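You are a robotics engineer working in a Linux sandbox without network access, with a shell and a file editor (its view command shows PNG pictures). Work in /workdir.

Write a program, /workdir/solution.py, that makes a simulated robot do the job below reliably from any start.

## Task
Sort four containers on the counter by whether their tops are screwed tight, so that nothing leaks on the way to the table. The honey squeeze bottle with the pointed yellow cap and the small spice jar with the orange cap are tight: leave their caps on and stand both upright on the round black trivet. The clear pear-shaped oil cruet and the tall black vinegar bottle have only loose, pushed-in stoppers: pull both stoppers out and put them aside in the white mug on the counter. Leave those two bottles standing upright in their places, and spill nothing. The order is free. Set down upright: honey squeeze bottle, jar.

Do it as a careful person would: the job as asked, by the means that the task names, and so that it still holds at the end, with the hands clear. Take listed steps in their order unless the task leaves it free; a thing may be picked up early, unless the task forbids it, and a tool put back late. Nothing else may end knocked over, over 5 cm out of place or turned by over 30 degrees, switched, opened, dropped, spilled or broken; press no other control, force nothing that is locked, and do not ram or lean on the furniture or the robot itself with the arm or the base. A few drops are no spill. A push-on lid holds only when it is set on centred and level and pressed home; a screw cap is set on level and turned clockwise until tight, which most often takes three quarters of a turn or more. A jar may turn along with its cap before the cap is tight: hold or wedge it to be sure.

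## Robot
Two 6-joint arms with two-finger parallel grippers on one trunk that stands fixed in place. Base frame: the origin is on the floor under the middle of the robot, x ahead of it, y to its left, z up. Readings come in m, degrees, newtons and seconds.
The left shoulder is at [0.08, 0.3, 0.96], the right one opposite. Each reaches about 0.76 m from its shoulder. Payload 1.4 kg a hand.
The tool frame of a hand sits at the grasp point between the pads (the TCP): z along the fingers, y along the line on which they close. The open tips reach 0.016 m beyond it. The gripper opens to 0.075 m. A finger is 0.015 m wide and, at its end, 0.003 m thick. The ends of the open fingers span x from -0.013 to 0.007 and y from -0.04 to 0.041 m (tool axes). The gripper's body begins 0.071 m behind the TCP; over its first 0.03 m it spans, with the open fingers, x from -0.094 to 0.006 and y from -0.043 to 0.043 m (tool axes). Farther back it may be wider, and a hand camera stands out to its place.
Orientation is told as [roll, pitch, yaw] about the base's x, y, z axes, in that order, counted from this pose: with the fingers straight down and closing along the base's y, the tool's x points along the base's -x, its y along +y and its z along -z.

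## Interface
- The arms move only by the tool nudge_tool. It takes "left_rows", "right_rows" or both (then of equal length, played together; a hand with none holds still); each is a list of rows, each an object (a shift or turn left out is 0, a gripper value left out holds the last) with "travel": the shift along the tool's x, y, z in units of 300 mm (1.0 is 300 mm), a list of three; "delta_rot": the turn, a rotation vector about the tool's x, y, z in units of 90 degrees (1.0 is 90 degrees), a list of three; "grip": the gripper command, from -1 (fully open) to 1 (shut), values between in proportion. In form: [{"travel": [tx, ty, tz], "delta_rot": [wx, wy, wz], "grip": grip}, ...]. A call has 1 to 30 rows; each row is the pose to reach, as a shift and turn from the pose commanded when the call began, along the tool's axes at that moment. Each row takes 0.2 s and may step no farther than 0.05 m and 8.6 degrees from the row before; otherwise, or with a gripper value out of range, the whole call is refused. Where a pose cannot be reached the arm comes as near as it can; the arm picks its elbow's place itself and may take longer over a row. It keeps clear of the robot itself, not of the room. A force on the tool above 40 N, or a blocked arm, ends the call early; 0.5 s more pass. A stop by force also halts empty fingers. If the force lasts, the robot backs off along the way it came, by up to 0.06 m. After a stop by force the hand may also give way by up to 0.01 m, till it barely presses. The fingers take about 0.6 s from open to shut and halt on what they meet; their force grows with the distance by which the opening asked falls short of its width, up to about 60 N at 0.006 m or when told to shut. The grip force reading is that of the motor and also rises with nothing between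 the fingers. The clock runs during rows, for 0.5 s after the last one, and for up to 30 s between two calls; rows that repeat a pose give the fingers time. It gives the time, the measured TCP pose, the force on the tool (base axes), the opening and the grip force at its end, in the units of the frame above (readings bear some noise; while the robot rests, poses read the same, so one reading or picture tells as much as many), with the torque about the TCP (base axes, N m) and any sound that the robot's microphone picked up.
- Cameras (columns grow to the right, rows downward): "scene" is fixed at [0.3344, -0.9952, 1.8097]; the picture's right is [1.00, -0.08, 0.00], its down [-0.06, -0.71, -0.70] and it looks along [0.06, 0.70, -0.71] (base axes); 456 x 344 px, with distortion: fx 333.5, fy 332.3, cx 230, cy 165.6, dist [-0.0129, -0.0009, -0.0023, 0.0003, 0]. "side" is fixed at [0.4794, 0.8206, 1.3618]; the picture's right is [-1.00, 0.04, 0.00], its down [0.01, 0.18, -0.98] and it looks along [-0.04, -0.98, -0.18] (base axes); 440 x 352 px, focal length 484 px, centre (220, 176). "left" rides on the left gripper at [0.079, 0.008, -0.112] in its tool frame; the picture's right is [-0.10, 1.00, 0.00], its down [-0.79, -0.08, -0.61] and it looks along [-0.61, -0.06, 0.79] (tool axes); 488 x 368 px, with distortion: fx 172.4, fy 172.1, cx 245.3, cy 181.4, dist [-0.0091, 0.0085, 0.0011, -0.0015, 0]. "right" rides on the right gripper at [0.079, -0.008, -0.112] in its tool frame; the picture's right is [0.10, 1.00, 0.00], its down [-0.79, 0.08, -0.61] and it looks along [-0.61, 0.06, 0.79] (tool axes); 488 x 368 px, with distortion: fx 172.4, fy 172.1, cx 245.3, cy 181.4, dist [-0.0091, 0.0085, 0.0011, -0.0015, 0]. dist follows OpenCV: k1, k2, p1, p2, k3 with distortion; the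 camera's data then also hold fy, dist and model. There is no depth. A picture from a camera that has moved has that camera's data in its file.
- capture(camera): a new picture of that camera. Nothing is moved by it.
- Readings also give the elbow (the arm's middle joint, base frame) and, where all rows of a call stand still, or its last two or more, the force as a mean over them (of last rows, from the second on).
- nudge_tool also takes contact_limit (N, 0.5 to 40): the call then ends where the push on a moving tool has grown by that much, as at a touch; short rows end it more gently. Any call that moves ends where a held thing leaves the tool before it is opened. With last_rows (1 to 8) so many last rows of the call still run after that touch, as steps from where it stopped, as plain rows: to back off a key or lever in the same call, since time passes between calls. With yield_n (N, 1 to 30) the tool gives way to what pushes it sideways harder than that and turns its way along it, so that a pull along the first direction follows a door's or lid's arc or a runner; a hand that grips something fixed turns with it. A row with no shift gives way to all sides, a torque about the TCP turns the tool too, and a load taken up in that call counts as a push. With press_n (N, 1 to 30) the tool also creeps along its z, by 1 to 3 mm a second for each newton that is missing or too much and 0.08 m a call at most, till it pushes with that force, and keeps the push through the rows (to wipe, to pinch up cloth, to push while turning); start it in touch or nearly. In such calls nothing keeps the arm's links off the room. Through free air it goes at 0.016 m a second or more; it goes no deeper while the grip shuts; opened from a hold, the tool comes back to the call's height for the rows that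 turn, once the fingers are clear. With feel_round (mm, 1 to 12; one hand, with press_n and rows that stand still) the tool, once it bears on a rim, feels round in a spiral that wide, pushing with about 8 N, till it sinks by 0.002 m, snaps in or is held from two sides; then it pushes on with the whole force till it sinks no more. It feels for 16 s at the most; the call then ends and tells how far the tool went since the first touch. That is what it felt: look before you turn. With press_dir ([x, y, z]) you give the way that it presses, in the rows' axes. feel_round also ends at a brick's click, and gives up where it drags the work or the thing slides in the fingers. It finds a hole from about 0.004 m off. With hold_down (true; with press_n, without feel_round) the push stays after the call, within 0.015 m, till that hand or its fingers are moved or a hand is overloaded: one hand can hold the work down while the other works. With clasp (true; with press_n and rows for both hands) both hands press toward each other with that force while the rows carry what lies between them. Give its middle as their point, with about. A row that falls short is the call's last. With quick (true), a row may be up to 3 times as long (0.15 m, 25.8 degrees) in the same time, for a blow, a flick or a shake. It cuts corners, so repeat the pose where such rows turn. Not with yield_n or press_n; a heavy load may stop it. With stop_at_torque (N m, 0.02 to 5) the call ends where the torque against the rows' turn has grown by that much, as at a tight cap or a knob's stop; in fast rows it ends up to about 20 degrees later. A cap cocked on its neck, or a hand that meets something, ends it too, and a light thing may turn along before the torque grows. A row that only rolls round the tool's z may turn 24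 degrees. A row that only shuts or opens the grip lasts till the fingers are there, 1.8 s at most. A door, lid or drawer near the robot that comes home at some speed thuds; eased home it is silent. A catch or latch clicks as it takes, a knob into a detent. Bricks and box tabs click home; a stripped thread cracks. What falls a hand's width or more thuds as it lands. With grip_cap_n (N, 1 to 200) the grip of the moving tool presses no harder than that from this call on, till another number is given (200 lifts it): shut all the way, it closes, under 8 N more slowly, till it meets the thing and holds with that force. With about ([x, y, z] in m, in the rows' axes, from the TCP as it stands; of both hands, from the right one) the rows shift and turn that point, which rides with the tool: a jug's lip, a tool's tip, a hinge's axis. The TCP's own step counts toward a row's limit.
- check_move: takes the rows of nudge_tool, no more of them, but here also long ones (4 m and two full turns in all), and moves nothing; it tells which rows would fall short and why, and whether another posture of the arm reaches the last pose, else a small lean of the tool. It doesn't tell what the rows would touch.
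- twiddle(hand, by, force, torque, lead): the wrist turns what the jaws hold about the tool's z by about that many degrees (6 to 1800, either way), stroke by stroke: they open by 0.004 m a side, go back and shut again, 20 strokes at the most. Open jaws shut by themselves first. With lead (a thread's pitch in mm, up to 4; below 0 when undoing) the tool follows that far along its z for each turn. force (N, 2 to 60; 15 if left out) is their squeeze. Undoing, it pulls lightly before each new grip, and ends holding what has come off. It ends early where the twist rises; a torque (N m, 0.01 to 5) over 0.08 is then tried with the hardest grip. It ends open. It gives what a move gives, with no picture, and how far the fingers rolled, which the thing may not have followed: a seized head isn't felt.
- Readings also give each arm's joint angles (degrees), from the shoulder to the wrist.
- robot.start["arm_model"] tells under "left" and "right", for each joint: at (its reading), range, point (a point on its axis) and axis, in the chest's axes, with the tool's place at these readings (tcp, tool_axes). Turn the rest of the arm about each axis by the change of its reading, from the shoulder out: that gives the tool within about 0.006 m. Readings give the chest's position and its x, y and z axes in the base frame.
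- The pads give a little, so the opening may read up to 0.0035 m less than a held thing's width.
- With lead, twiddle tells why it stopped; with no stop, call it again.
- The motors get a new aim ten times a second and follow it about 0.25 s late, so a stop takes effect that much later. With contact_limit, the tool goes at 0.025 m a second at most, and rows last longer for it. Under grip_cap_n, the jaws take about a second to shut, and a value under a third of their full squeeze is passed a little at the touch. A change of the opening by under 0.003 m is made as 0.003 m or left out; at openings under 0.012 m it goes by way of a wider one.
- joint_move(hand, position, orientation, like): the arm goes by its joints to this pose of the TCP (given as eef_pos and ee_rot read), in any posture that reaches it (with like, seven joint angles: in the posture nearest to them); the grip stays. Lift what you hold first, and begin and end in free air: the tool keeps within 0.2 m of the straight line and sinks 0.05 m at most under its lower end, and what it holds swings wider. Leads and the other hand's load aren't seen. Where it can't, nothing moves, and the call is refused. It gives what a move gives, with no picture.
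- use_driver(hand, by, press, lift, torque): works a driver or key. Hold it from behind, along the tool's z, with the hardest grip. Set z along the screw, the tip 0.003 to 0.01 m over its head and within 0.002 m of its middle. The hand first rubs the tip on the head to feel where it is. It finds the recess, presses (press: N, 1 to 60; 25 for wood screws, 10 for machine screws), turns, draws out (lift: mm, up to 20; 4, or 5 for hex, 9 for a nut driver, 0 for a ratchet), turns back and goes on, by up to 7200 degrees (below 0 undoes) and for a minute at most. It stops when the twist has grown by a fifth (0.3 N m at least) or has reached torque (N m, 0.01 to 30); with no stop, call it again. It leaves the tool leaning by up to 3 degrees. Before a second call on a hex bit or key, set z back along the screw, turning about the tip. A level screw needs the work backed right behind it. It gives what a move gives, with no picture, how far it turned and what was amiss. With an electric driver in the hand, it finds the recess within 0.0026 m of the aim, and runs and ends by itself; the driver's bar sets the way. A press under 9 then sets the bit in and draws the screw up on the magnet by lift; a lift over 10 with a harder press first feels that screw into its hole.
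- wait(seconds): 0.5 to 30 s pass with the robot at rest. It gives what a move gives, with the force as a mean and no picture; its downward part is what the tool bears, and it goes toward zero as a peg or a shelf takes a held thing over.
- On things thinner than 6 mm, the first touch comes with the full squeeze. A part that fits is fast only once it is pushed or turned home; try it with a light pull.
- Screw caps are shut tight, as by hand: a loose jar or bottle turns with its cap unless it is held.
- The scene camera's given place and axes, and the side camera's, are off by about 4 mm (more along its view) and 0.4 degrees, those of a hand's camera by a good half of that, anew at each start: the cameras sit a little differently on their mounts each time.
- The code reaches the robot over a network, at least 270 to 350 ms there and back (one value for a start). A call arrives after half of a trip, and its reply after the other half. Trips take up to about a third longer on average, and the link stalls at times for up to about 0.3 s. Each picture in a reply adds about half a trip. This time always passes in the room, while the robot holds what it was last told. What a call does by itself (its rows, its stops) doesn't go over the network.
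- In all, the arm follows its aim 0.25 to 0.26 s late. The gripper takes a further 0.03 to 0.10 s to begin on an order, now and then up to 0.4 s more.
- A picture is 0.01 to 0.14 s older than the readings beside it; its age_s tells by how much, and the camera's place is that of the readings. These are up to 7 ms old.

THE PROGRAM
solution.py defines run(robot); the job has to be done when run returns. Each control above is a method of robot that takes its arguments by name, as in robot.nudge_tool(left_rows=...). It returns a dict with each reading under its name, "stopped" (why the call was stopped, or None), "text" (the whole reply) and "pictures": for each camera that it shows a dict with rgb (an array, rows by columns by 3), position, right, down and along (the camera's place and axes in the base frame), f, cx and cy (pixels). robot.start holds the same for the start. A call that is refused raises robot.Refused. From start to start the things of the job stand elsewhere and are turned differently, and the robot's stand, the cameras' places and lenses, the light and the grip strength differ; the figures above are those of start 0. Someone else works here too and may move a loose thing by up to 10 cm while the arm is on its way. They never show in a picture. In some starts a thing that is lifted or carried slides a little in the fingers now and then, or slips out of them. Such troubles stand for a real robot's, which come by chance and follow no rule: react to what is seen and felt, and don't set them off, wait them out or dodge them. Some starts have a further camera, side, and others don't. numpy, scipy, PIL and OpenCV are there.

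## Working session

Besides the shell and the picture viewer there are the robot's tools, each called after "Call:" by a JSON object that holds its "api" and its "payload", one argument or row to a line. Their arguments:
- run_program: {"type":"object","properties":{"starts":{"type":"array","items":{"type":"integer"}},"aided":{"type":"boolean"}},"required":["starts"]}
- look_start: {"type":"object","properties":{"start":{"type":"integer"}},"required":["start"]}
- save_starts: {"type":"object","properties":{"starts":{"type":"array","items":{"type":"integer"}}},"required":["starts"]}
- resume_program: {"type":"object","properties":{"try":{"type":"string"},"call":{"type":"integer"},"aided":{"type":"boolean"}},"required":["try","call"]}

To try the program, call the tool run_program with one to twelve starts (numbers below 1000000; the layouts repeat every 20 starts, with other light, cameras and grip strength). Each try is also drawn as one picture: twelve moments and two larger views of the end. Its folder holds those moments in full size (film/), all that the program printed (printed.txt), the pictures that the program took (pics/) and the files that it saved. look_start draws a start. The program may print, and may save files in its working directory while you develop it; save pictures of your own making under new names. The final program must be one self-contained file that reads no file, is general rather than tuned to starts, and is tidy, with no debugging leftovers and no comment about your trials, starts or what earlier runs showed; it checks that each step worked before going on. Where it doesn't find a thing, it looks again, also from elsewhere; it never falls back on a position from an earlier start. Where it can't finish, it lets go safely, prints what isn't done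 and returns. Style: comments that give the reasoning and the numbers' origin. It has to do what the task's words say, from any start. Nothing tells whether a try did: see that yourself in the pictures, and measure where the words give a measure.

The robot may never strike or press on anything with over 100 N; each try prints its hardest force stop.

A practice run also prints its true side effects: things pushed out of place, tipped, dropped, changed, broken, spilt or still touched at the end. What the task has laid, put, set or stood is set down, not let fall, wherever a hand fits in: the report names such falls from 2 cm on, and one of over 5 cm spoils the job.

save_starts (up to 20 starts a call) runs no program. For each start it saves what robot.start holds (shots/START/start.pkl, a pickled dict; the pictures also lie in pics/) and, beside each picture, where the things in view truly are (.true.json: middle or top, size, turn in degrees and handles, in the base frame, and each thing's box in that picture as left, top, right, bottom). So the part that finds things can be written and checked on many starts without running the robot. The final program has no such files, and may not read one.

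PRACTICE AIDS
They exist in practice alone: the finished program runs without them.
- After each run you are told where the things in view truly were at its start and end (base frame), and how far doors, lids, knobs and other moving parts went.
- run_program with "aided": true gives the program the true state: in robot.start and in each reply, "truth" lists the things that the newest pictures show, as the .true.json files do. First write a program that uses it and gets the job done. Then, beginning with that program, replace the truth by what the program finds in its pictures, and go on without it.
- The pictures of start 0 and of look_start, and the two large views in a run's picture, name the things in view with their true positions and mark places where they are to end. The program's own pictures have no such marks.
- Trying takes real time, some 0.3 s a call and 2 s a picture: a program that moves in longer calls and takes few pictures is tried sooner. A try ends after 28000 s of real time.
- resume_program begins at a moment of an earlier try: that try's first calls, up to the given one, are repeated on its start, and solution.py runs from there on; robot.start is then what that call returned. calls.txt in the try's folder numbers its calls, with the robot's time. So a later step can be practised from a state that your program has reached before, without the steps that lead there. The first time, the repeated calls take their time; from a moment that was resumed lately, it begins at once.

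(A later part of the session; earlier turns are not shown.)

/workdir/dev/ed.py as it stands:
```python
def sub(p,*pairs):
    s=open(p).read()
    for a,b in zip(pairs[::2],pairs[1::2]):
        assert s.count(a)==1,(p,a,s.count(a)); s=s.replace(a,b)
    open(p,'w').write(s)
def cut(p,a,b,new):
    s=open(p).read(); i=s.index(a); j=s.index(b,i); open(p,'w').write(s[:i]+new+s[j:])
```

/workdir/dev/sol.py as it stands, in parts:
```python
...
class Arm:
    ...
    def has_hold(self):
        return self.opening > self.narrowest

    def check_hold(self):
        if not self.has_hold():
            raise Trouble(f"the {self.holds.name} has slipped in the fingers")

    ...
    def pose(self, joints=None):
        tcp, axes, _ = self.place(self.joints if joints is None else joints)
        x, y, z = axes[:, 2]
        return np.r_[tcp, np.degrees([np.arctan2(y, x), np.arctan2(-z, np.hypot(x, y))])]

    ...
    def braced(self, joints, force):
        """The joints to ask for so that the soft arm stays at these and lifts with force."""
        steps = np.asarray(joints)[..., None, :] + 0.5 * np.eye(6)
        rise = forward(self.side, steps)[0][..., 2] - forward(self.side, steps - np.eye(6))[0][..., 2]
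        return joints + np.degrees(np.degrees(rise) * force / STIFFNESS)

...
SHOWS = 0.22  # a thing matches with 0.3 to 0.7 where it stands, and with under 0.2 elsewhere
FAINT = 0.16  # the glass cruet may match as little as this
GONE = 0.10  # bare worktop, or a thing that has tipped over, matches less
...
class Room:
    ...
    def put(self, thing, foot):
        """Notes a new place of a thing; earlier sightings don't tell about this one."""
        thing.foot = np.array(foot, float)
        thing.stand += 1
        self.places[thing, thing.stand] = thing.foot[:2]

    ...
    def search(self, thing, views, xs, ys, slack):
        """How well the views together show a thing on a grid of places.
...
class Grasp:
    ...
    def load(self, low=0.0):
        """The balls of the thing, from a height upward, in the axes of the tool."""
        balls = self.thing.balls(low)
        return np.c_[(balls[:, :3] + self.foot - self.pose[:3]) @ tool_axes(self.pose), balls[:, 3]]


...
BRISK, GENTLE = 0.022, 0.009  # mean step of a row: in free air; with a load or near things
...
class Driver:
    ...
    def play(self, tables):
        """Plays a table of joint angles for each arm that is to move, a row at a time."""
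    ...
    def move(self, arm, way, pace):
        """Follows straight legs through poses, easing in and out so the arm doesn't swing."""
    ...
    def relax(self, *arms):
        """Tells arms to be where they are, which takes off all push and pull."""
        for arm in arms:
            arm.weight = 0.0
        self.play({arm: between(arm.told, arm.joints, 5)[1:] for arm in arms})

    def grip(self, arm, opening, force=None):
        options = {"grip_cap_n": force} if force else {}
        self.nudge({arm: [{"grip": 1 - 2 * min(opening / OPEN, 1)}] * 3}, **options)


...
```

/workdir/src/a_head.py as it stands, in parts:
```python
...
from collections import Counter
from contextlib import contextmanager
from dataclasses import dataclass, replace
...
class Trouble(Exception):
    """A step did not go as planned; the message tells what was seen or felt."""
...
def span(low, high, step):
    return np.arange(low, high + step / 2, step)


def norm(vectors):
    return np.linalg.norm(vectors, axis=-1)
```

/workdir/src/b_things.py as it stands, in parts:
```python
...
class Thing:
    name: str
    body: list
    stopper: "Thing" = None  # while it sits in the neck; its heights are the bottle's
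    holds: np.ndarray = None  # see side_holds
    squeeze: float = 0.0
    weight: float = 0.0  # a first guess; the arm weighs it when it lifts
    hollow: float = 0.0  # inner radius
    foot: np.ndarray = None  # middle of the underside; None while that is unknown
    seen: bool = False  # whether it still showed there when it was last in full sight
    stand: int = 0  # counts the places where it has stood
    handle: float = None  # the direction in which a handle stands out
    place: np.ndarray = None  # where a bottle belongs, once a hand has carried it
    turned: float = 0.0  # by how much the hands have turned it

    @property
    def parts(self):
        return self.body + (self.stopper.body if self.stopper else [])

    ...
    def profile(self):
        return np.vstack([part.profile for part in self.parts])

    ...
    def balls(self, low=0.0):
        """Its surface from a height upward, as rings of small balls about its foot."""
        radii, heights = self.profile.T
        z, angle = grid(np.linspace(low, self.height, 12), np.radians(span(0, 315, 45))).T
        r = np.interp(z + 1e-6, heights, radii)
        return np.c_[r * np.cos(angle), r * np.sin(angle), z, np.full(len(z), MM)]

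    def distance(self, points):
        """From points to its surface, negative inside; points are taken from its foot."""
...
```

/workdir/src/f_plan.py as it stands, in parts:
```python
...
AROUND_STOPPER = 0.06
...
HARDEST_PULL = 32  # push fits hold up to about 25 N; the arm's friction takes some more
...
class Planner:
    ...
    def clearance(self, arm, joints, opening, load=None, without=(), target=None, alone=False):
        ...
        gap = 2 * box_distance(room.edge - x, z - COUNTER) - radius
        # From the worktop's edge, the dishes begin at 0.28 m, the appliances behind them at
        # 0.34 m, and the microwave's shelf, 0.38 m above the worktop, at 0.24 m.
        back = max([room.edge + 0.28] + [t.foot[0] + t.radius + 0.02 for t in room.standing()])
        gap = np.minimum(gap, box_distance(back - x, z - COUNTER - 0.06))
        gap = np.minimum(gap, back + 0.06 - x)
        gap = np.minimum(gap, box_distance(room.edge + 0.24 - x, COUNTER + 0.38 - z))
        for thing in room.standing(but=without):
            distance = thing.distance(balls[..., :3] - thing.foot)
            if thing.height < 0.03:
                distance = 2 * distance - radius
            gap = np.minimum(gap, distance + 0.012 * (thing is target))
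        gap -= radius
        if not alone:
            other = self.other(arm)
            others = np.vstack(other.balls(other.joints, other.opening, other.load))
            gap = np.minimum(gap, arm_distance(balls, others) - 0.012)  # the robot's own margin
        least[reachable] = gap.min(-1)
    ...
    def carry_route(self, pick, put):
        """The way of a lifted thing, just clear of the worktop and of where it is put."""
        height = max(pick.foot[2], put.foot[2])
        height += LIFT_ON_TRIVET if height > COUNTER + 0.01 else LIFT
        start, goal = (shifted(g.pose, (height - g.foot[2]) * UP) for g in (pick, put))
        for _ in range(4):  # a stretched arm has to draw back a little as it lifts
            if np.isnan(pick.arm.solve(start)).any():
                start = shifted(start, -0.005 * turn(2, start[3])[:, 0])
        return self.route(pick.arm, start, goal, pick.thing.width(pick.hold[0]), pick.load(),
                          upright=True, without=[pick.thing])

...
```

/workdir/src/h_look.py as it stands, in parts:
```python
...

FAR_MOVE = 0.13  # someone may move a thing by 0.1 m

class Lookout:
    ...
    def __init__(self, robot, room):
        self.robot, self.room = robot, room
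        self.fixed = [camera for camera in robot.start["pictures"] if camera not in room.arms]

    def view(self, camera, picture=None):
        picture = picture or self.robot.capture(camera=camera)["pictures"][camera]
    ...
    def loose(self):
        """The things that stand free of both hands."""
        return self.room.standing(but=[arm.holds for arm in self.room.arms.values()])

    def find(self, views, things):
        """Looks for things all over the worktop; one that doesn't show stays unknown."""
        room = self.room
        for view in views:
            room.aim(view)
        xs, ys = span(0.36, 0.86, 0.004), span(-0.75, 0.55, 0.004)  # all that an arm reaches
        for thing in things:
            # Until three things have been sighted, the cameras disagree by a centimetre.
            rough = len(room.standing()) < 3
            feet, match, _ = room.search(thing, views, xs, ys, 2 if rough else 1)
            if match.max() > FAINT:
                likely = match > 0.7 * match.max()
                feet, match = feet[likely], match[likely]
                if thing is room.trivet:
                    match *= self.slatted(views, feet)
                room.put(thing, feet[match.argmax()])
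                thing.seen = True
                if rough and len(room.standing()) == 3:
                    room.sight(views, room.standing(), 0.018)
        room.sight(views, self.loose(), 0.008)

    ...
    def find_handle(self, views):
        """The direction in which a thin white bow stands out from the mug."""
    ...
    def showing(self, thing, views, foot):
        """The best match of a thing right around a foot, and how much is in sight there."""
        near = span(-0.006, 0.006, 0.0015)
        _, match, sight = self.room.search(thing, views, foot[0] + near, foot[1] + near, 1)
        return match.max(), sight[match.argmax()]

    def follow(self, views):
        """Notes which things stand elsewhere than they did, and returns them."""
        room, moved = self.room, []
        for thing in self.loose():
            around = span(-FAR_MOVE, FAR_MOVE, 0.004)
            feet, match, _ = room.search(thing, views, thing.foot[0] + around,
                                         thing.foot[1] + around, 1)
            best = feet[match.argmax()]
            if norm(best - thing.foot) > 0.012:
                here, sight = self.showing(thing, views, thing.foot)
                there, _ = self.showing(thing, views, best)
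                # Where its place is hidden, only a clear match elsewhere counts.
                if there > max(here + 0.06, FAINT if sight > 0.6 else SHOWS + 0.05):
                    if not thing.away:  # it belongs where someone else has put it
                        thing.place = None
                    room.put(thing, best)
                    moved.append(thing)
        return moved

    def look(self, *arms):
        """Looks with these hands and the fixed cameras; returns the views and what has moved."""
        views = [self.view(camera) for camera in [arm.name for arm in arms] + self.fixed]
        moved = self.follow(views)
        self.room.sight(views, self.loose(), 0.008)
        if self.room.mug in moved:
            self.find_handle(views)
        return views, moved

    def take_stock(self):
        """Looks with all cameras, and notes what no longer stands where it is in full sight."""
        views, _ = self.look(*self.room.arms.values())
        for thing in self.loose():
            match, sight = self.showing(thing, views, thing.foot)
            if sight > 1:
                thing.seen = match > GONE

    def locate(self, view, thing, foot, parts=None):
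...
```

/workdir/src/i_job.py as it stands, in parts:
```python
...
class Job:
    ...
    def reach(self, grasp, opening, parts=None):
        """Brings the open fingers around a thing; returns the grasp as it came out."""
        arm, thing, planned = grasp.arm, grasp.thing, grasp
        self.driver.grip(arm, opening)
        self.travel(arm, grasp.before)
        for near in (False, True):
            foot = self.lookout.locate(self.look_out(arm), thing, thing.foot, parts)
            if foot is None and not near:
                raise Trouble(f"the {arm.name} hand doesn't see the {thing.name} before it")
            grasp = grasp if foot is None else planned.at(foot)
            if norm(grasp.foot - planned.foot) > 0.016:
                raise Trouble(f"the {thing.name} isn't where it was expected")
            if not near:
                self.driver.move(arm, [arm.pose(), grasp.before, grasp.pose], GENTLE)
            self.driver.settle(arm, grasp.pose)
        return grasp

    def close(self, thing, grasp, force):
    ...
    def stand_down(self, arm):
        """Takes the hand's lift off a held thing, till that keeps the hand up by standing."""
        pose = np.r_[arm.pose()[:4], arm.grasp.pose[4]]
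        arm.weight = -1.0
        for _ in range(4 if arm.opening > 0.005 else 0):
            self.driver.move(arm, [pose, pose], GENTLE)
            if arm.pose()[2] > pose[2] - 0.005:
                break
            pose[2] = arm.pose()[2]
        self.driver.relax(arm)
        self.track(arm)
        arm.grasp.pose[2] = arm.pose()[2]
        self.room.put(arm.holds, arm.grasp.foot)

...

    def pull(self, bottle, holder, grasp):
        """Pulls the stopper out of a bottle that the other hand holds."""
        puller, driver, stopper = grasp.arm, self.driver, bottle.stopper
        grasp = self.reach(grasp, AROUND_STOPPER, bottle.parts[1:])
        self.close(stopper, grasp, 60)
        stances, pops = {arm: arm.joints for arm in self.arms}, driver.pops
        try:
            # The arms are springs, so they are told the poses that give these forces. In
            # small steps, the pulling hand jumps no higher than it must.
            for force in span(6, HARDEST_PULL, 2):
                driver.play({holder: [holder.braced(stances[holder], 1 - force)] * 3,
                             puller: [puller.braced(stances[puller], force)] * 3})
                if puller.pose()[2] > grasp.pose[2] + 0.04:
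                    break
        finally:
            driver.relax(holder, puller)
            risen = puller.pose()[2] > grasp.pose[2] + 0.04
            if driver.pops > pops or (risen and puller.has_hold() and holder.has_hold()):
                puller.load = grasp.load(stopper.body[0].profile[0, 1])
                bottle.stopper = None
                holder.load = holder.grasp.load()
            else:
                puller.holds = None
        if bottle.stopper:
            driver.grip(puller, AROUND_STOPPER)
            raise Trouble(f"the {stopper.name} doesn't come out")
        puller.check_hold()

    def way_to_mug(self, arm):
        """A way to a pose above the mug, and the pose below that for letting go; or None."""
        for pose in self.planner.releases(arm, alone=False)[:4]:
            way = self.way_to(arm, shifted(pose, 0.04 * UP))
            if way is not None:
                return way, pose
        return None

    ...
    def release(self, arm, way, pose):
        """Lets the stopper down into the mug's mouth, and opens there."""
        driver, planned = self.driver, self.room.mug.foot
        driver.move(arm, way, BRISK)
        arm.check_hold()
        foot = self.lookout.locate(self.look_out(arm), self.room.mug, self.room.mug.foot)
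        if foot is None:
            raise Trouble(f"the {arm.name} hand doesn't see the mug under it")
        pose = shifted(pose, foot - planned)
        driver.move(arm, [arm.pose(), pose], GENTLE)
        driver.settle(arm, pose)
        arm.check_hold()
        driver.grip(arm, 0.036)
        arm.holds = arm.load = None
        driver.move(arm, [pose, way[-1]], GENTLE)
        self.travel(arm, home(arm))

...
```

```bash
cd /workdir && python - <<'E'
import pickle,numpy as np
R=pickle.load(open('dev/fo.pkl','rb'))
print(len(R))
names=sorted({r[2] for r in R})
for n in names:
    A=np.array([r[3:] for r in R if r[2]==n]); # nviews, here, sight, there,tsight,dist, there2,tsight2,dist2
    print(n,len(A),'here by sight:',[ (lo, len(A[(A[:,2]>=lo)&(A[:,2]<hi)]), np.round(A[(A[:,2]>=lo)&(A[:,2]<hi),1].min(initial=9),2)) for lo,hi in ((0,.3),(.3,.6),(.6,1),(1,1.5),(1.5,9))])
    print('   false any',np.round(np.sort(A[:,3])[-5:],2),' false on worktop',np.round(np.sort(A[:,6])[-8:],2),'sight',np.round(A[np.argsort(A[:,6])[-8:],7],1),'dist',np.round(A[np.argsort(A[:,6])[-8:],8],3))
for r in R:
    if r[9]>r[4]-0.03 or r[6]>r[4]+0.03: print(r[:4],np.round(r[4:],2))
E
python - <<'E'
import pickle,numpy as np,glob
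for f in sorted(glob.glob('/workdir/runs/01[678]*/log.pkl')):
    L=pickle.load(open(f,'rb')); out=[]
    for i,(k,kw,r) in enumerate(L):
        if k=='nudge_tool' and kw.get('grip_cap_n')==60:
            h='left' if 'left_rows' in kw else 'right'; o=[]
            for k2,kw2,r2 in L[i+1:]:
                if k2!='nudge_tool': continue
                if 'grip' in kw2.get(h+'_rows',[{}])[0]: break
                o.append(r2[h+'_opening']-r[h+'_opening'])
            if o: out.append(f"{min(o)*1000:.1f}")
    print(' '.join(out),end=' | ')
E
```

```text
1331
honey bottle 226 here by sight: [(0, 1, np.float64(0.17)), (0.3, 0, np.float64(9.0)), (0.6, 4, np.float64(0.23)), (1, 17, np.float64(0.18)), (1.5, 204, np.float64(0.2))]
   false any [0.43 0.43 0.44 0.44 0.45]  false on worktop [0.29 0.3  0.3  0.3  0.31 0.32 0.32 0.34] sight [1.7 1.8 1.2 1.5 2.1 1.3 2.2 1.3] dist [0.026 0.026 0.026 0.026 0.026 0.026 0.026 0.026]
mug 234 here by sight: [(0, 0, np.float64(9.0)), (0.3, 2, np.float64(0.12)), (0.6, 13, np.float64(0.15)), (1, 69, np.float64(0.15)), (1.5, 150, np.float64(0.09))]
   false any [0.47 0.48 0.48 0.48 0.51]  false on worktop [0.33 0.34 0.34 0.35 0.35 0.35 0.38 0.51] sight [3.7 3.7 1.5 3.7 1.1 1.9 1.4 2.8] dist [0.026 0.026 0.028 0.026 0.027 0.027 0.06  0.1  ]
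oil cruet 198 here by sight: [(0, 0, np.float64(9.0)), (0.3, 0, np.float64(9.0)), (0.6, 3, np.float64(0.16)), (1, 38, np.float64(0.13)), (1.5, 157, np.float64(0.1))]
   false any [0.3  0.3  0.31 0.31 0.32]  false on worktop [0.23 0.23 0.24 0.24 0.24 0.25 0.27 0.29] sight [1.5 2.4 2.4 1.  1.  2.  2.5 2.5] dist [0.033 0.025 0.026 0.053 0.055 0.027 0.028 0.028]
spice jar 225 here by sight: [(0, 1, np.float64(0.13)), (0.3, 2, np.float64(0.08)), (0.6, 4, np.float64(0.45)), (1, 32, np.float64(0.2)), (1.5, 186, np.float64(0.19))]
   false any [0.47 0.48 0.49 0.51 0.52]  false on worktop [0.35 0.35 0.36 0.36 0.36 0.37 0.37 0.37] sight [1.1 1.3 1.6 1.  1.3 1.2 1.6 0.9] dist [0.027 0.027 0.026 0.026 0.028 0.027 0.026 0.027]
trivet 234 here by sight: [(0, 0, np.float64(9.0)), (0.3, 8, np.float64(0.11)), (0.6, 16, np.float64(0.08)), (1, 69, np.float64(0.19)), (1.5, 141, np.float64(0.22))]
   false any [0.36 0.36 0.36 0.36 0.37]  false on worktop [0.3  0.3  0.3  0.3  0.3  0.3  0.32 0.33] sight [1.9 1.5 3.  2.3 3.4 3.3 3.1 3. ] dist [0.026 0.026 0.026 0.026 0.026 0.028 0.026 0.026]
vinegar bottle 214 here by sight: [(0, 0, np.float64(9.0)), (0.3, 0, np.float64(9.0)), (0.6, 14, np.float64(0.22)), (1, 23, np.float64(0.21)), (1.5, 177, np.float64(0.14))]
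   false any [0.48 0.49 0.49 0.51 0.51]  false on worktop [0.41 0.41 0.42 0.43 0.43 0.44 0.45 0.45] sight [1.2 1.  2.  1.3 1.2 1.7 1.9 1.9] dist [0.026 0.027 0.027 0.026 0.028 0.027 0.027 0.027]
['018_start11', 31, 'trivet', 3] [0.14 0.31 0.11 0.21 0.02 0.11 0.14 0.03]
['018_start11', 60, 'oil cruet', 3] [0.16 1.83 0.14 1.83 0.02 0.14 1.71 0.07]
['018_start11', 95, 'trivet', 3] [0.14 0.6  0.15 0.6  0.02 0.12 0.43 0.03]
['018_start11', 109, 'trivet', 3] [0.2  0.9  0.18 1.4  0.03 0.18 1.4  0.03]
['018_start11', 137, 'trivet', 3] [0.11 0.57 0.11 0.6  0.02 0.11 0.64 0.03]
['018_start11', 137, 'oil cruet', 3] [0.13 1.76 0.14 1.71 0.06 0.14 1.71 0.06]
['018_start11', 144, 'oil cruet', 3] [0.12 1.73 0.13 1.66 0.06 0.13 1.66 0.06]
['018_start11', 152, 'oil cruet', 3] [0.12 1.73 0.14 1.66 0.07 0.14 1.66 0.07]
['018_start11', 161, 'oil cruet', 3] [0.13 1.73 0.14 1.66 0.06 0.14 1.66 0.06]
['018_start11', 172, 'honey bottle', 3] [0.17 0.15 0.17 0.29 0.01 0.14 0.54 0.03]
['018_start11', 172, 'oil cruet', 3] [0.11 2.15 0.13 1.9  0.06 0.13 1.9  0.06]
['018_start11', 178, 'trivet', 3] [0.14 0.31 0.13 0.4  0.02 0.11 0.36 0.04]
['018_start11', 178, 'oil cruet', 3] [0.12 1.9  0.13 2.02 0.02 0.12 1.73 0.05]
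['018_start11', 188, 'oil cruet', 3] [0.1  1.73 0.13 1.66 0.05 0.13 1.66 0.05]
['018_start11', 197, 'trivet', 3] [0.22 1.9  0.21 1.93 0.01 0.22 1.57 0.03]
['018_start11', 197, 'oil cruet', 3] [0.11 1.76 0.13 1.66 0.05 0.13 1.66 0.05]
['018_start12', 85, 'oil cruet', 3] [0.15 2.   0.22 1.98 0.01 0.13 2.11 0.03]
['018_start12', 95, 'vinegar bottle', 3] [0.41 1.5  0.37 1.55 0.02 0.39 1.48 0.03]
['018_start12', 102, 'vinegar bottle', 3] [0.4  1.25 0.37 1.18 0.02 0.37 1.18 0.03]
['018_start12', 129, 'oil cruet', 3] [0.19 1.44 0.2  1.14 0.07 0.2  1.14 0.07]
['018_start12', 136, 'vinegar bottle', 3] [0.36 1.18 0.35 1.18 0.01 0.33 1.16 0.03]
['018_start17', 37, 'oil cruet', 3] [0.21 1.29 0.2  1.41 0.02 0.18 1.51 0.11]
['018_start17', 153, 'oil cruet', 3] [0.16 1.17 0.17 1.17 0.02 0.15 1.05 0.05]
['018_start17', 175, 'oil cruet', 3] [0.23 1.37 0.24 1.32 0.02 0.2  1.34 0.03]
['018_start17', 192, 'oil cruet', 3] [0.17 1.   0.2  1.   0.02 0.17 1.   0.03]
['018_start17', 204, 'oil cruet', 3] [0.16 1.2  0.2  1.2  0.01 0.13 1.22 0.04]
['018_start17', 212, 'trivet', 3] [0.24 2.17 0.23 2.12 0.01 0.22 2.12 0.03]
['018_start17', 222, 'trivet', 3] [0.23 1.67 0.26 1.67 0.01 0.21 1.71 0.03]
['018_start17', 228, 'oil cruet', 3] [0.17 1.39 0.19 1.39 0.02 0.15 1.59 0.06]
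['018_start17', 241, 'mug', 3] [0.21 1.2  0.22 1.11 0.01 0.19 1.18 0.04]
['018_start17', 249, 'oil cruet', 3] [0.17 1.2  0.19 1.17 0.02 0.16 1.15 0.05]
['018_start18', 18, 'mug', 3] [0.27 1.55 0.24 1.52 0.03 0.24 1.52 0.03]
['018_start18', 73, 'mug', 3] [0.24 1.49 0.23 1.6  0.03 0.23 1.6  0.03]
['018_start18', 78, 'mug', 3] [0.15 1.18 0.17 1.24 0.02 0.17 1.27 0.03]
['018_start18', 78, 'spice jar', 3] [0.38 1.26 0.39 1.29 0.02 0.35 1.29 0.03]
['018_start18', 78, 'vinegar bottle', 3] [0.32 1.98 0.3  1.93 0.02 0.31 1.98 0.03]
['018_start18', 86, 'spice jar', 3] [0.37 1.29 0.38 1.26 0.02 0.36 1.29 0.03]
['018_start18', 122, 'mug', 3] [0.16 1.24 0.18 1.18 0.03 0.18 1.18 0.03]
['018_start18', 140, 'mug', 3] [0.32 1.65 0.32 1.38 0.02 0.32 1.43 0.03]
['018_start18', 158, 'mug', 3] [0.24 1.53 0.24 1.6  0.02 0.21 1.71 0.03]
['018_start18', 167, 'vinegar bottle', 3] [0.39 1.5  0.41 1.48 0.01 0.37 1.5  0.03]
['018_start18', 183, 'mug', 3] [0.24 1.01 0.25 1.04 0.02 0.25 1.05 0.03]
['018_start18', 191, 'mug', 3] [0.24 1.56 0.24 1.62 0.02 0.22 1.64 0.03]
['018_start23', 18, 'trivet', 3] [0.29 1.57 0.29 1.52 0.01 0.26 1.55 0.03]
['018_start23', 23, 'trivet', 3] [0.29 1.26 0.28 1.24 0.01 0.27 1.17 0.03]
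['018_start23', 34, 'trivet', 3] [0.24 0.98 0.27 0.93 0.03 0.27 0.93 0.03]
['018_start23', 45, 'trivet', 3] [0.31 1.19 0.32 1.19 0.01 0.28 1.19 0.03]
['018_start23', 69, 'trivet', 3] [0.28 1.26 0.3  1.24 0.01 0.27 1.17 0.03]
['018_start23', 76, 'trivet', 3] [0.31 1.67 0.33 1.55 0.01 0.3  1.5  0.03]
['018_start23', 84, 'trivet', 3] [0.17 0.31 0.24 0.31 0.02 0.22 0.31 0.03]
['018_start23', 89, 'trivet', 3] [0.14 0.33 0.21 0.31 0.02 0.2  0.33 0.03]
['018_start23', 114, 'trivet', 3] [0.27 1.21 0.3  1.14 0.01 0.27 1.19 0.03]
['018_start23', 114, 'oil cruet', 3] [0.26 2.32 0.23 2.39 0.02 0.24 2.44 0.03]
['018_start23', 124, 'spice jar', 3] [0.23 1.77 0.3  1.8  0.01 0.23 1.86 0.03]
['018_start23', 124, 'vinegar bottle', 3] [0.42 1.36 0.43 1.32 0.02 0.43 1.32 0.03]
['018_start23', 135, 'honey bottle', 3] [0.25 1.12 0.23 1.08 0.02 0.22 1.06 0.03]
['018_start23', 135, 'vinegar bottle', 3] [0.22 0.66 0.2  0.64 0.02 0.2  0.64 0.03]
['018_start23', 135, 'trivet', 3] [0.08 0.81 0.1  0.81 0.03 0.1  0.81 0.03]
['018_start23', 149, 'vinegar bottle', 3] [0.35 0.68 0.35 0.68 0.02 0.35 0.73 0.03]
['018_start23', 167, 'spice jar', 3] [0.08 0.49 0.1  0.63 0.09 0.1  0.63 0.09]
['018_start23', 167, 'trivet', 3] [0.21 0.9  0.19 0.95 0.02 0.19 0.95 0.03]
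['018_start23', 172, 'trivet', 3] [0.28 0.67 0.28 0.69 0.01 0.25 0.57 0.03]
['018_start23', 181, 'vinegar bottle', 3] [0.36 0.66 0.36 0.7  0.03 0.36 0.7  0.03]
['018_start23', 181, 'trivet', 3] [0.28 1.52 0.28 1.57 0.01 0.25 1.4  0.03]
['018_start23', 189, 'vinegar bottle', 3] [0.37 0.66 0.36 0.64 0.02 0.36 0.64 0.03]
['018_start23', 189, 'trivet', 3] [0.22 2.05 0.21 2.02 0.01 0.2  1.88 0.03]
['018_start24', 23, 'oil cruet', 3] [0.17 1.33 0.23 1.21 0.18 0.17 1.38 0.05]
['018_start24', 30, 'oil cruet', 4] [0.15 2.13 0.23 2.75 0.18 0.11 2.29 0.11]
['018_start24', 94, 'mug', 3] [0.15 1.02 0.24 0.64 0.1  0.15 1.09 0.1 ]
['018_start24', 99, 'mug', 4] [0.09 2.27 0.51 2.84 0.1  0.51 2.84 0.1 ]
['018_start24', 104, 'oil cruet', 3] [0.18 1.34 0.17 1.34 0.01 0.16 1.46 0.05]
['018_start24', 120, 'mug', 3] [0.19 0.8  0.23 0.64 0.1  0.16 1.22 0.09]
['018_start24', 146, 'oil cruet', 3] [0.22 1.9  0.2  1.95 0.01 0.2  1.98 0.1 ]
['018_start24', 155, 'oil cruet', 3] [0.15 1.15 0.16 0.8  0.08 0.16 0.8  0.08]
['018_start24', 160, 'oil cruet', 3] [0.16 0.76 0.18 0.66 0.09 0.18 0.66 0.09]
['018_start24', 195, 'mug', 3] [0.18 1.09 0.22 0.73 0.1  0.13 0.88 0.1 ]
['018_start24', 204, 'mug', 3] [0.12 0.44 0.19 0.51 0.06 0.16 0.84 0.09]
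['018_start25', 30, 'trivet', 3] [0.32 1.95 0.32 1.93 0.02 0.3  1.9  0.03]
['018_start25', 35, 'trivet', 3] [0.32 1.52 0.32 1.52 0.01 0.29 1.48 0.03]
['018_start25', 81, 'mug', 3] [0.27 1.94 0.27 1.81 0.02 0.25 1.73 0.03]
['018_start25', 95, 'trivet', 3] [0.31 1.36 0.31 1.36 0.01 0.28 1.31 0.03]
['018_start25', 140, 'mug', 3] [0.2  1.18 0.22 1.04 0.02 0.2  0.71 0.08]
['018_start25', 147, 'mug', 3] [0.15 0.69 0.21 0.84 0.17 0.18 0.58 0.08]
['018_start25', 167, 'trivet', 3] [0.28 1.57 0.25 1.74 0.01 0.25 1.71 0.03]
['018_start26', 18, 'spice jar', 3] [0.41 1.6  0.45 1.49 0.01 0.23 1.57 0.03]
['018_start26', 30, 'oil cruet', 3] [0.15 1.03 0.17 1.13 0.03 0.17 1.13 0.03]
['018_start26', 35, 'oil cruet', 3] [0.16 0.98 0.16 0.97 0.01 0.18 0.51 0.04]
['018_start26', 57, 'oil cruet', 3] [0.13 1.4  0.15 0.94 0.16 0.12 1.22 0.03]
['018_start26', 72, 'oil cruet', 3] [0.19 1.46 0.25 1.44 0.01 0.16 1.38 0.03]
['018_start26', 170, 'spice jar', 3] [0.21 1.14 0.3  1.17 0.03 0.3  1.17 0.03]
0.0 0.0 | 0.0 0.0 | 0.0 0.0 | 0.0 | 0.0 -0.3 | 0.0 0.0 | -0.2 0.0 | 0.0 -0.2 | 0.0 0.0 | 0.0 -0.2 | 0.0 0.0 | -0.1 0.0 | 0.0 0.0 | 0.0 -0.2 | -0.3 -0.3 | 0.0 0.0 | 0.0 0.0 | 0.0 0.0 | -0.2 0.0 | -0.2 0.0 | 0.0 0.0 | 0.0 0.0 | 0.0 0.0 | 
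```

```bash
cd /workdir && for d in runs/01[678]*; do echo -n "$(basename $d) rel $(grep -c '\] release' $d/trace.txt) thud $(grep -c thud $d/trace.txt) | "; done; echo; grep -h "!!" runs/01[3-8]*/trace.txt | sed 's/^ *!! [0-9]* //' | sed 's/row [0-9]*/row N/; s/[0-9.]\+/#/g' | sort | uniq -c | sort -rn | head -20; grep -n -B8 -A28 "PRINT Trouble" runs/018_start26/trace.txt | grep -v "stops so far: 1'\]" | cut -c1-170
```

```text
016_start10 rel 2 thud 1 | 016_start11 rel 2 thud 0 | 016_start12 rel  thud  | 016_start13 rel  thud  | 016_start14 rel 2 thud 1 | 016_start15 rel 0 thud 1 | 016_start16 rel 2 thud 1 | 016_start17 rel  thud  | 016_start19 rel 1 thud 1 | 016_start9 rel 2 thud 1 | 017_start13 rel 2 thud 1 | 017_start15 rel 2 thud 1 | 017_start17 rel 2 thud 1 | 017_start19 rel 2 thud 0 | 017_start20 rel 2 thud 2 | 017_start21 rel 2 thud 1 | 017_start22 rel 2 thud 1 | 017_start23 rel 2 thud 1 | 018_start11 rel 2 thud 0 | 018_start12 rel 2 thud 0 | 018_start17 rel 2 thud 1 | 018_start18 rel 2 thud 0 | 018_start23 rel 2 thud 0 | 018_start24 rel 2 thud 1 | 018_start25 rel 2 thud 1 | 018_start26 rel 2 thud 1 | 
     87 ['stops so far: #']
     62 ['heard: pop']
     26 ['heard: thud']
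      2 ['stopped in row N (right hand): the held thing left the tool; the commanded pose is now the measured one']
      2 ['stopped in row N (left hand): the held thing left the tool; the commanded pose is now the measured one']
      1 ['the left forearm leant on something, up to # N']
      1 ['left hand out of reach, approached as far as the arm can: row N (row #: the arm would meet the other arm; short by # m and # degrees)']
      1 ['heard: thud', 'stops so far: #']
      1 ['heard: pop', 'stops so far: #']
      1 ['heard: pop', 'stops so far: #', 'stopped in row N (right hand): the arm was blocked; the commanded pose is now the measured one']
121-   settle[155] [-1.1  1.4  0.1  0.1  0.1]
122-   look[158]  mug [-1,2,0] jar [0,3,0] hon [-1,1,0] vin [-1,2,0] cru [-1,3,0]
123-   locate spice jar [-0.2  0.5 -0.3]
124-   settle[158] [-0.9  1.3  0.7  0.1  0.1]
125-   grip[159] r 0 25 -> 0.0375
126-[159] carry right r h97 y-18 p10 m16
127-   move[160] r 1 [ 0.662 -0.141  1.075] [67. 10.] miss [-2.3 -0.8 -0.5 -0.1  0. ] w1.00 o37.5
128-  !! 161 ['stopped in row 13 (right hand): the held thing left the tool; the commanded pose is now the measured one']
129:PRINT Trouble with the spice jar: stopped in row 13 (right hand): the held thing left the tool; the commanded pose is now the measured one.
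130-[161] recover
131-[161] free_hand left
132-[161] free_hand right
133-[161] stand_down right
134-   move[162] r 1 [ 0.618 -0.21   1.083] [47. 10.] miss [-1.5  1.7 -6.6  0.1  1.1] w-1.00 o0.0
135-   move[163] r 1 [ 0.618 -0.21   1.076] [47. 10.] miss [-1.9 -0.7 -5.6 -0.   0.7] w-1.00 o0.0
136-   move[164] r 1 [ 0.618 -0.21   1.07 ] [47. 10.] miss [-2.7  1.1 -5.1  0.2  0.8] w-1.00 o0.0
137-   move[165] r 1 [ 0.618 -0.21   1.065] [47. 10.] miss [-2.4 -0.5 -5.7  0.1  0.8] w-1.00 o0.0
138-[166] let_go right
139-   grip[167] r 0.063 None -> 0.0632
140-   look[170] ['spice jar'] mug [-1,2,0] jar [0,0,0] hon [-1,1,0] vin [-1,2,0] tri [-6,2,0] cru [-1,3,0]
141-   move[171] r 1 [ 0.29 -0.3   1.18] [ 0. 48.] miss [-1.2 -0.7 -0.4  0.   0. ] w0.00 o63.2
142-[171] free_hand left
143-[171] free_hand right
144-[171] free_hand left
145-[171] free_hand right
146-   look[175]  mug [-1,2,0] jar [1,2,0] hon [-1,1,0] vin [-1,2,0] tri [-6,2,0] cru [-1,3,0]
147-[175] deliver spice jar
148-[175] take r h58 y25 p46 m14
149-   grip[176] r 0.063 None -> 0.0632
150-   move[177] r 1 [ 0.59  -0.216  1.058] [25. 46.] miss [-2.3 -0.3  0.9 -0.3  0.1] w0.00 o63.2
151-   look[180]  mug [-1,2,0] jar [1,3,0] hon [-1,0,0] vin [-1,2,0] tri [-6,2,0] cru [-1,2,0]
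152-   locate spice jar [-0.1  0.6  0.3]
153-   move[182] r 2 [ 0.635 -0.193  0.988] [25. 46.] miss [-1.2  0.2  4.1 -0.1 -0.3] w0.00 o63.2
154-   settle[183] [ 1.   0.7 -0.7  0.1 -0.1]
155-   look[186]  mug [-1,2,0] jar [1,3,0] hon [-1,0,0] vin [-1,2,0] tri [-6,1,0] cru [-1,2,0]
156-   locate spice jar [-0.3  0.7  0.5]
157-   settle[186] [ 1.4  0.2 -1.2  0.1 -0.1]grep: runs/016_start12/trace.txt: No such file or directory
grep: runs/016_start12/trace.txt: No such file or directory
grep: runs/016_start13/trace.txt: No such file or directory
grep: runs/016_start13/trace.txt: No such file or directory
grep: runs/016_start17/trace.txt: No such file or directory
grep: runs/016_start17/trace.txt: No such file or directory
```

```bash
cd /workdir && python - <<'E'
import sys; sys.path.insert(0,'dev')
from ed import *
sub('src/a_head.py','from contextlib import contextmanager','from contextlib import contextmanager, suppress')
sub('src/b_things.py','''    seen: bool = False  # whether it still showed there when it was last in full sight
''','''    seen: bool = False  # False till it is found, and again once that place is in doubt
    former: tuple = ()  # where it stood before it seemed to move; the hands avoid that, too
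''')
sub('src/f_plan.py','''            distance = thing.distance(balls[..., :3] - thing.foot)
''','''            distance = np.min([thing.distance(balls[..., :3] - foot)
                               for foot in (thing.foot, *thing.former)], 0)
''')
sub('src/h_look.py','FAR_MOVE = 0.13 ','FAR_MOVE = 0.12 ',
'''                thing.seen = True
''','''                thing.seen, thing.former = True, ()
''',
'''if camera not in room.arms]
''','''if camera not in room.arms]
        self.alarms = Counter()  # how often each thing has seemed to move
''',
'''            if sight > 1:
                thing.seen = match > GONE
''','''            if sight > 1 and match < GONE:
                thing.seen = False
''')
cut('src/h_look.py','    def follow(self','    def look(self','''    def follow(self, views):
        """Notes which things seem to stand elsewhere than they did, and returns them."""
        room, moved = self.room, []
        for thing in self.loose():
            around = span(-FAR_MOVE, FAR_MOVE, 0.004)
            feet, match, _ = room.search(thing, views, thing.foot[0] + around,
                                         thing.foot[1] + around, 1)
            possible = (norm(feet - thing.foot) < FAR_MOVE) & (feet[:, 0] > room.edge + 0.015)
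            best = feet[np.argmax(match * possible)]
            if norm(best - thing.foot) > 0.012:
                here, sight = self.showing(thing, views, thing.foot)
                there, _ = self.showing(thing, views, best)
                # Where its place is hidden, only a clear match elsewhere counts. Each alarm
                # raises the bar, or a false one would stop the same step again and again.
                here += 0.06 + 0.03 * self.alarms[thing]
                if there > max(here, FAINT if sight > 0.6 else SHOWS + 0.05):
                    self.alarms[thing] += 1
                    if not thing.away:  # it belongs where someone else has put it
                        thing.place = None
                    thing.seen, thing.former = False, (*thing.former, thing.foot)
                    room.put(thing, best)
                    moved.append(thing)
        return moved

''')
sub('src/h_look.py','''        if self.room.mug in moved:
            self.find_handle(views)
''','')
sub('src/i_job.py','''            if foot is None and not near:
''','''            if foot is None and not near:
                thing.seen = False
''','''            if norm(grasp.foot - planned.foot) > 0.016:
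''','''            if norm(grasp.foot - planned.foot) > 0.016:
                thing.seen = False
''','''        if foot is None:
            raise Trouble(f"the {arm.name} hand doesn't see the mug under it")
''','''        if foot is None:
            self.room.mug.seen = False
            raise Trouble(f"the {arm.name} hand doesn't see the mug under it")
''','''        for _ in range(4 if arm.opening > 0.005 else 0):
            self.driver.move(arm, [pose, pose], GENTLE)
            if arm.pose()[2] > pose[2] - 0.005:
''','''        for _ in range(4):
            self.driver.move(arm, [pose, pose], GENTLE)
            if arm.pose()[2] > pose[2] - 0.005 or arm.opening < 0.005:
''')
cut('src/i_job.py','    def pull(self','    def way_to_mug','''    def tug(self, holder, puller):
        """Pulls harder and harder at a gripped stopper; returns whether it has come out."""
        driver, pops = self.driver, self.driver.pops
        holding, pulling, low = holder.joints, puller.joints, puller.pose()[2]
        # The arms are springs, so they are told the poses that give these forces. In small
        # steps, the pulling hand jumps no higher than it must.
        for force in span(6, HARDEST_PULL, 2):
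            with suppress(Trouble):  # a stopper that sticks may pass for a blocked arm
                driver.play({holder: [holder.braced(holding, 1 - force)] * 3,
                             puller: [puller.braced(pulling, force)] * 3})
            if not (puller.has_hold() and holder.has_hold()):
                return driver.pops > pops
            if puller.pose()[2] > low + 0.04:  # the plug is only half as long
                return True
        return False

    def pull(self, bottle, holder, grasp):
        """Pulls the stopper out of a bottle that the other hand holds."""
        puller, driver, stopper = grasp.arm, self.driver, bottle.stopper
        grasp = self.reach(grasp, AROUND_STOPPER, bottle.parts[1:])
        self.close(stopper, grasp, 60)
        if not self.tug(holder, puller):
            puller.holds = None
            try:
                driver.relax(holder, puller)
                if puller.has_hold():  # it may have lifted the whole bottle
                    driver.move(puller, [puller.pose(), grasp.pose], GENTLE)
            finally:
                driver.grip(puller, AROUND_STOPPER)
            raise Trouble(f"the {stopper.name} doesn't come out")
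        puller.load = grasp.load(stopper.body[0].profile[0, 1])
        bottle.stopper = None
        holder.load = holder.grasp.load()
        driver.relax(holder, puller)
        puller.check_hold()

''')
E
dev/dev.sh; ls runs/016_start19/pics | grep png | tail -8; python - <<'E'
import pickle
L=pickle.load(open('/workdir/runs/016_start19/log.pkl','rb'))
for k,kw,r in L[-4:]:
    print(k,kw,[t for t in r.get('truth',[]) if 'stopper' in t['name']])
print([t for t in L[0][2]['truth'] if 'stopper' in t['name']])
E
```

```text
199_left.png
200_right.png
201_scene.png
202_side.png
204_left.png
205_right.png
206_scene.png
207_side.png
capture {'camera': 'left'} [{'name': 'olive oil cruet stopper', 'centre': [0.569, 0.186, 0.938], 'size': [0.026, 0.026, 0.061], 'yaw': 132.0, 'tilt': 107, 'foot_top_z': [0.912, 0.963]}]
capture {'camera': 'right'} [{'name': 'olive oil cruet stopper', 'centre': [0.569, 0.186, 0.938], 'size': [0.026, 0.026, 0.061], 'yaw': 132.0, 'tilt': 107, 'foot_top_z': [0.912, 0.963]}]
capture {'camera': 'scene'} [{'name': 'olive oil cruet stopper', 'centre': [0.569, 0.186, 0.938], 'size': [0.026, 0.026, 0.061], 'yaw': 132.0, 'tilt': 107, 'foot_top_z': [0.912, 0.963]}]
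capture {'camera': 'side'} [{'name': 'olive oil cruet stopper', 'centre': [0.569, 0.186, 0.938], 'size': [0.026, 0.026, 0.061], 'yaw': 132.0, 'tilt': 107, 'foot_top_z': [0.912, 0.963]}]
[{'name': 'olive oil cruet stopper', 'centre': [0.625, 0.2, 1.184], 'size': [0.026, 0.026, 0.061], 'yaw': -136.0, 'tilt': 0, 'foot_top_z': [1.154, 1.215]}, {'name': 'balsamic vinegar bottle stopper', 'centre': [0.603, -0.025, 1.21], 'size': [0.028, 0.028, 0.055], 'yaw': -44.0, 'tilt': 0, 'foot_top_z': [1.182, 1.237]}]
```

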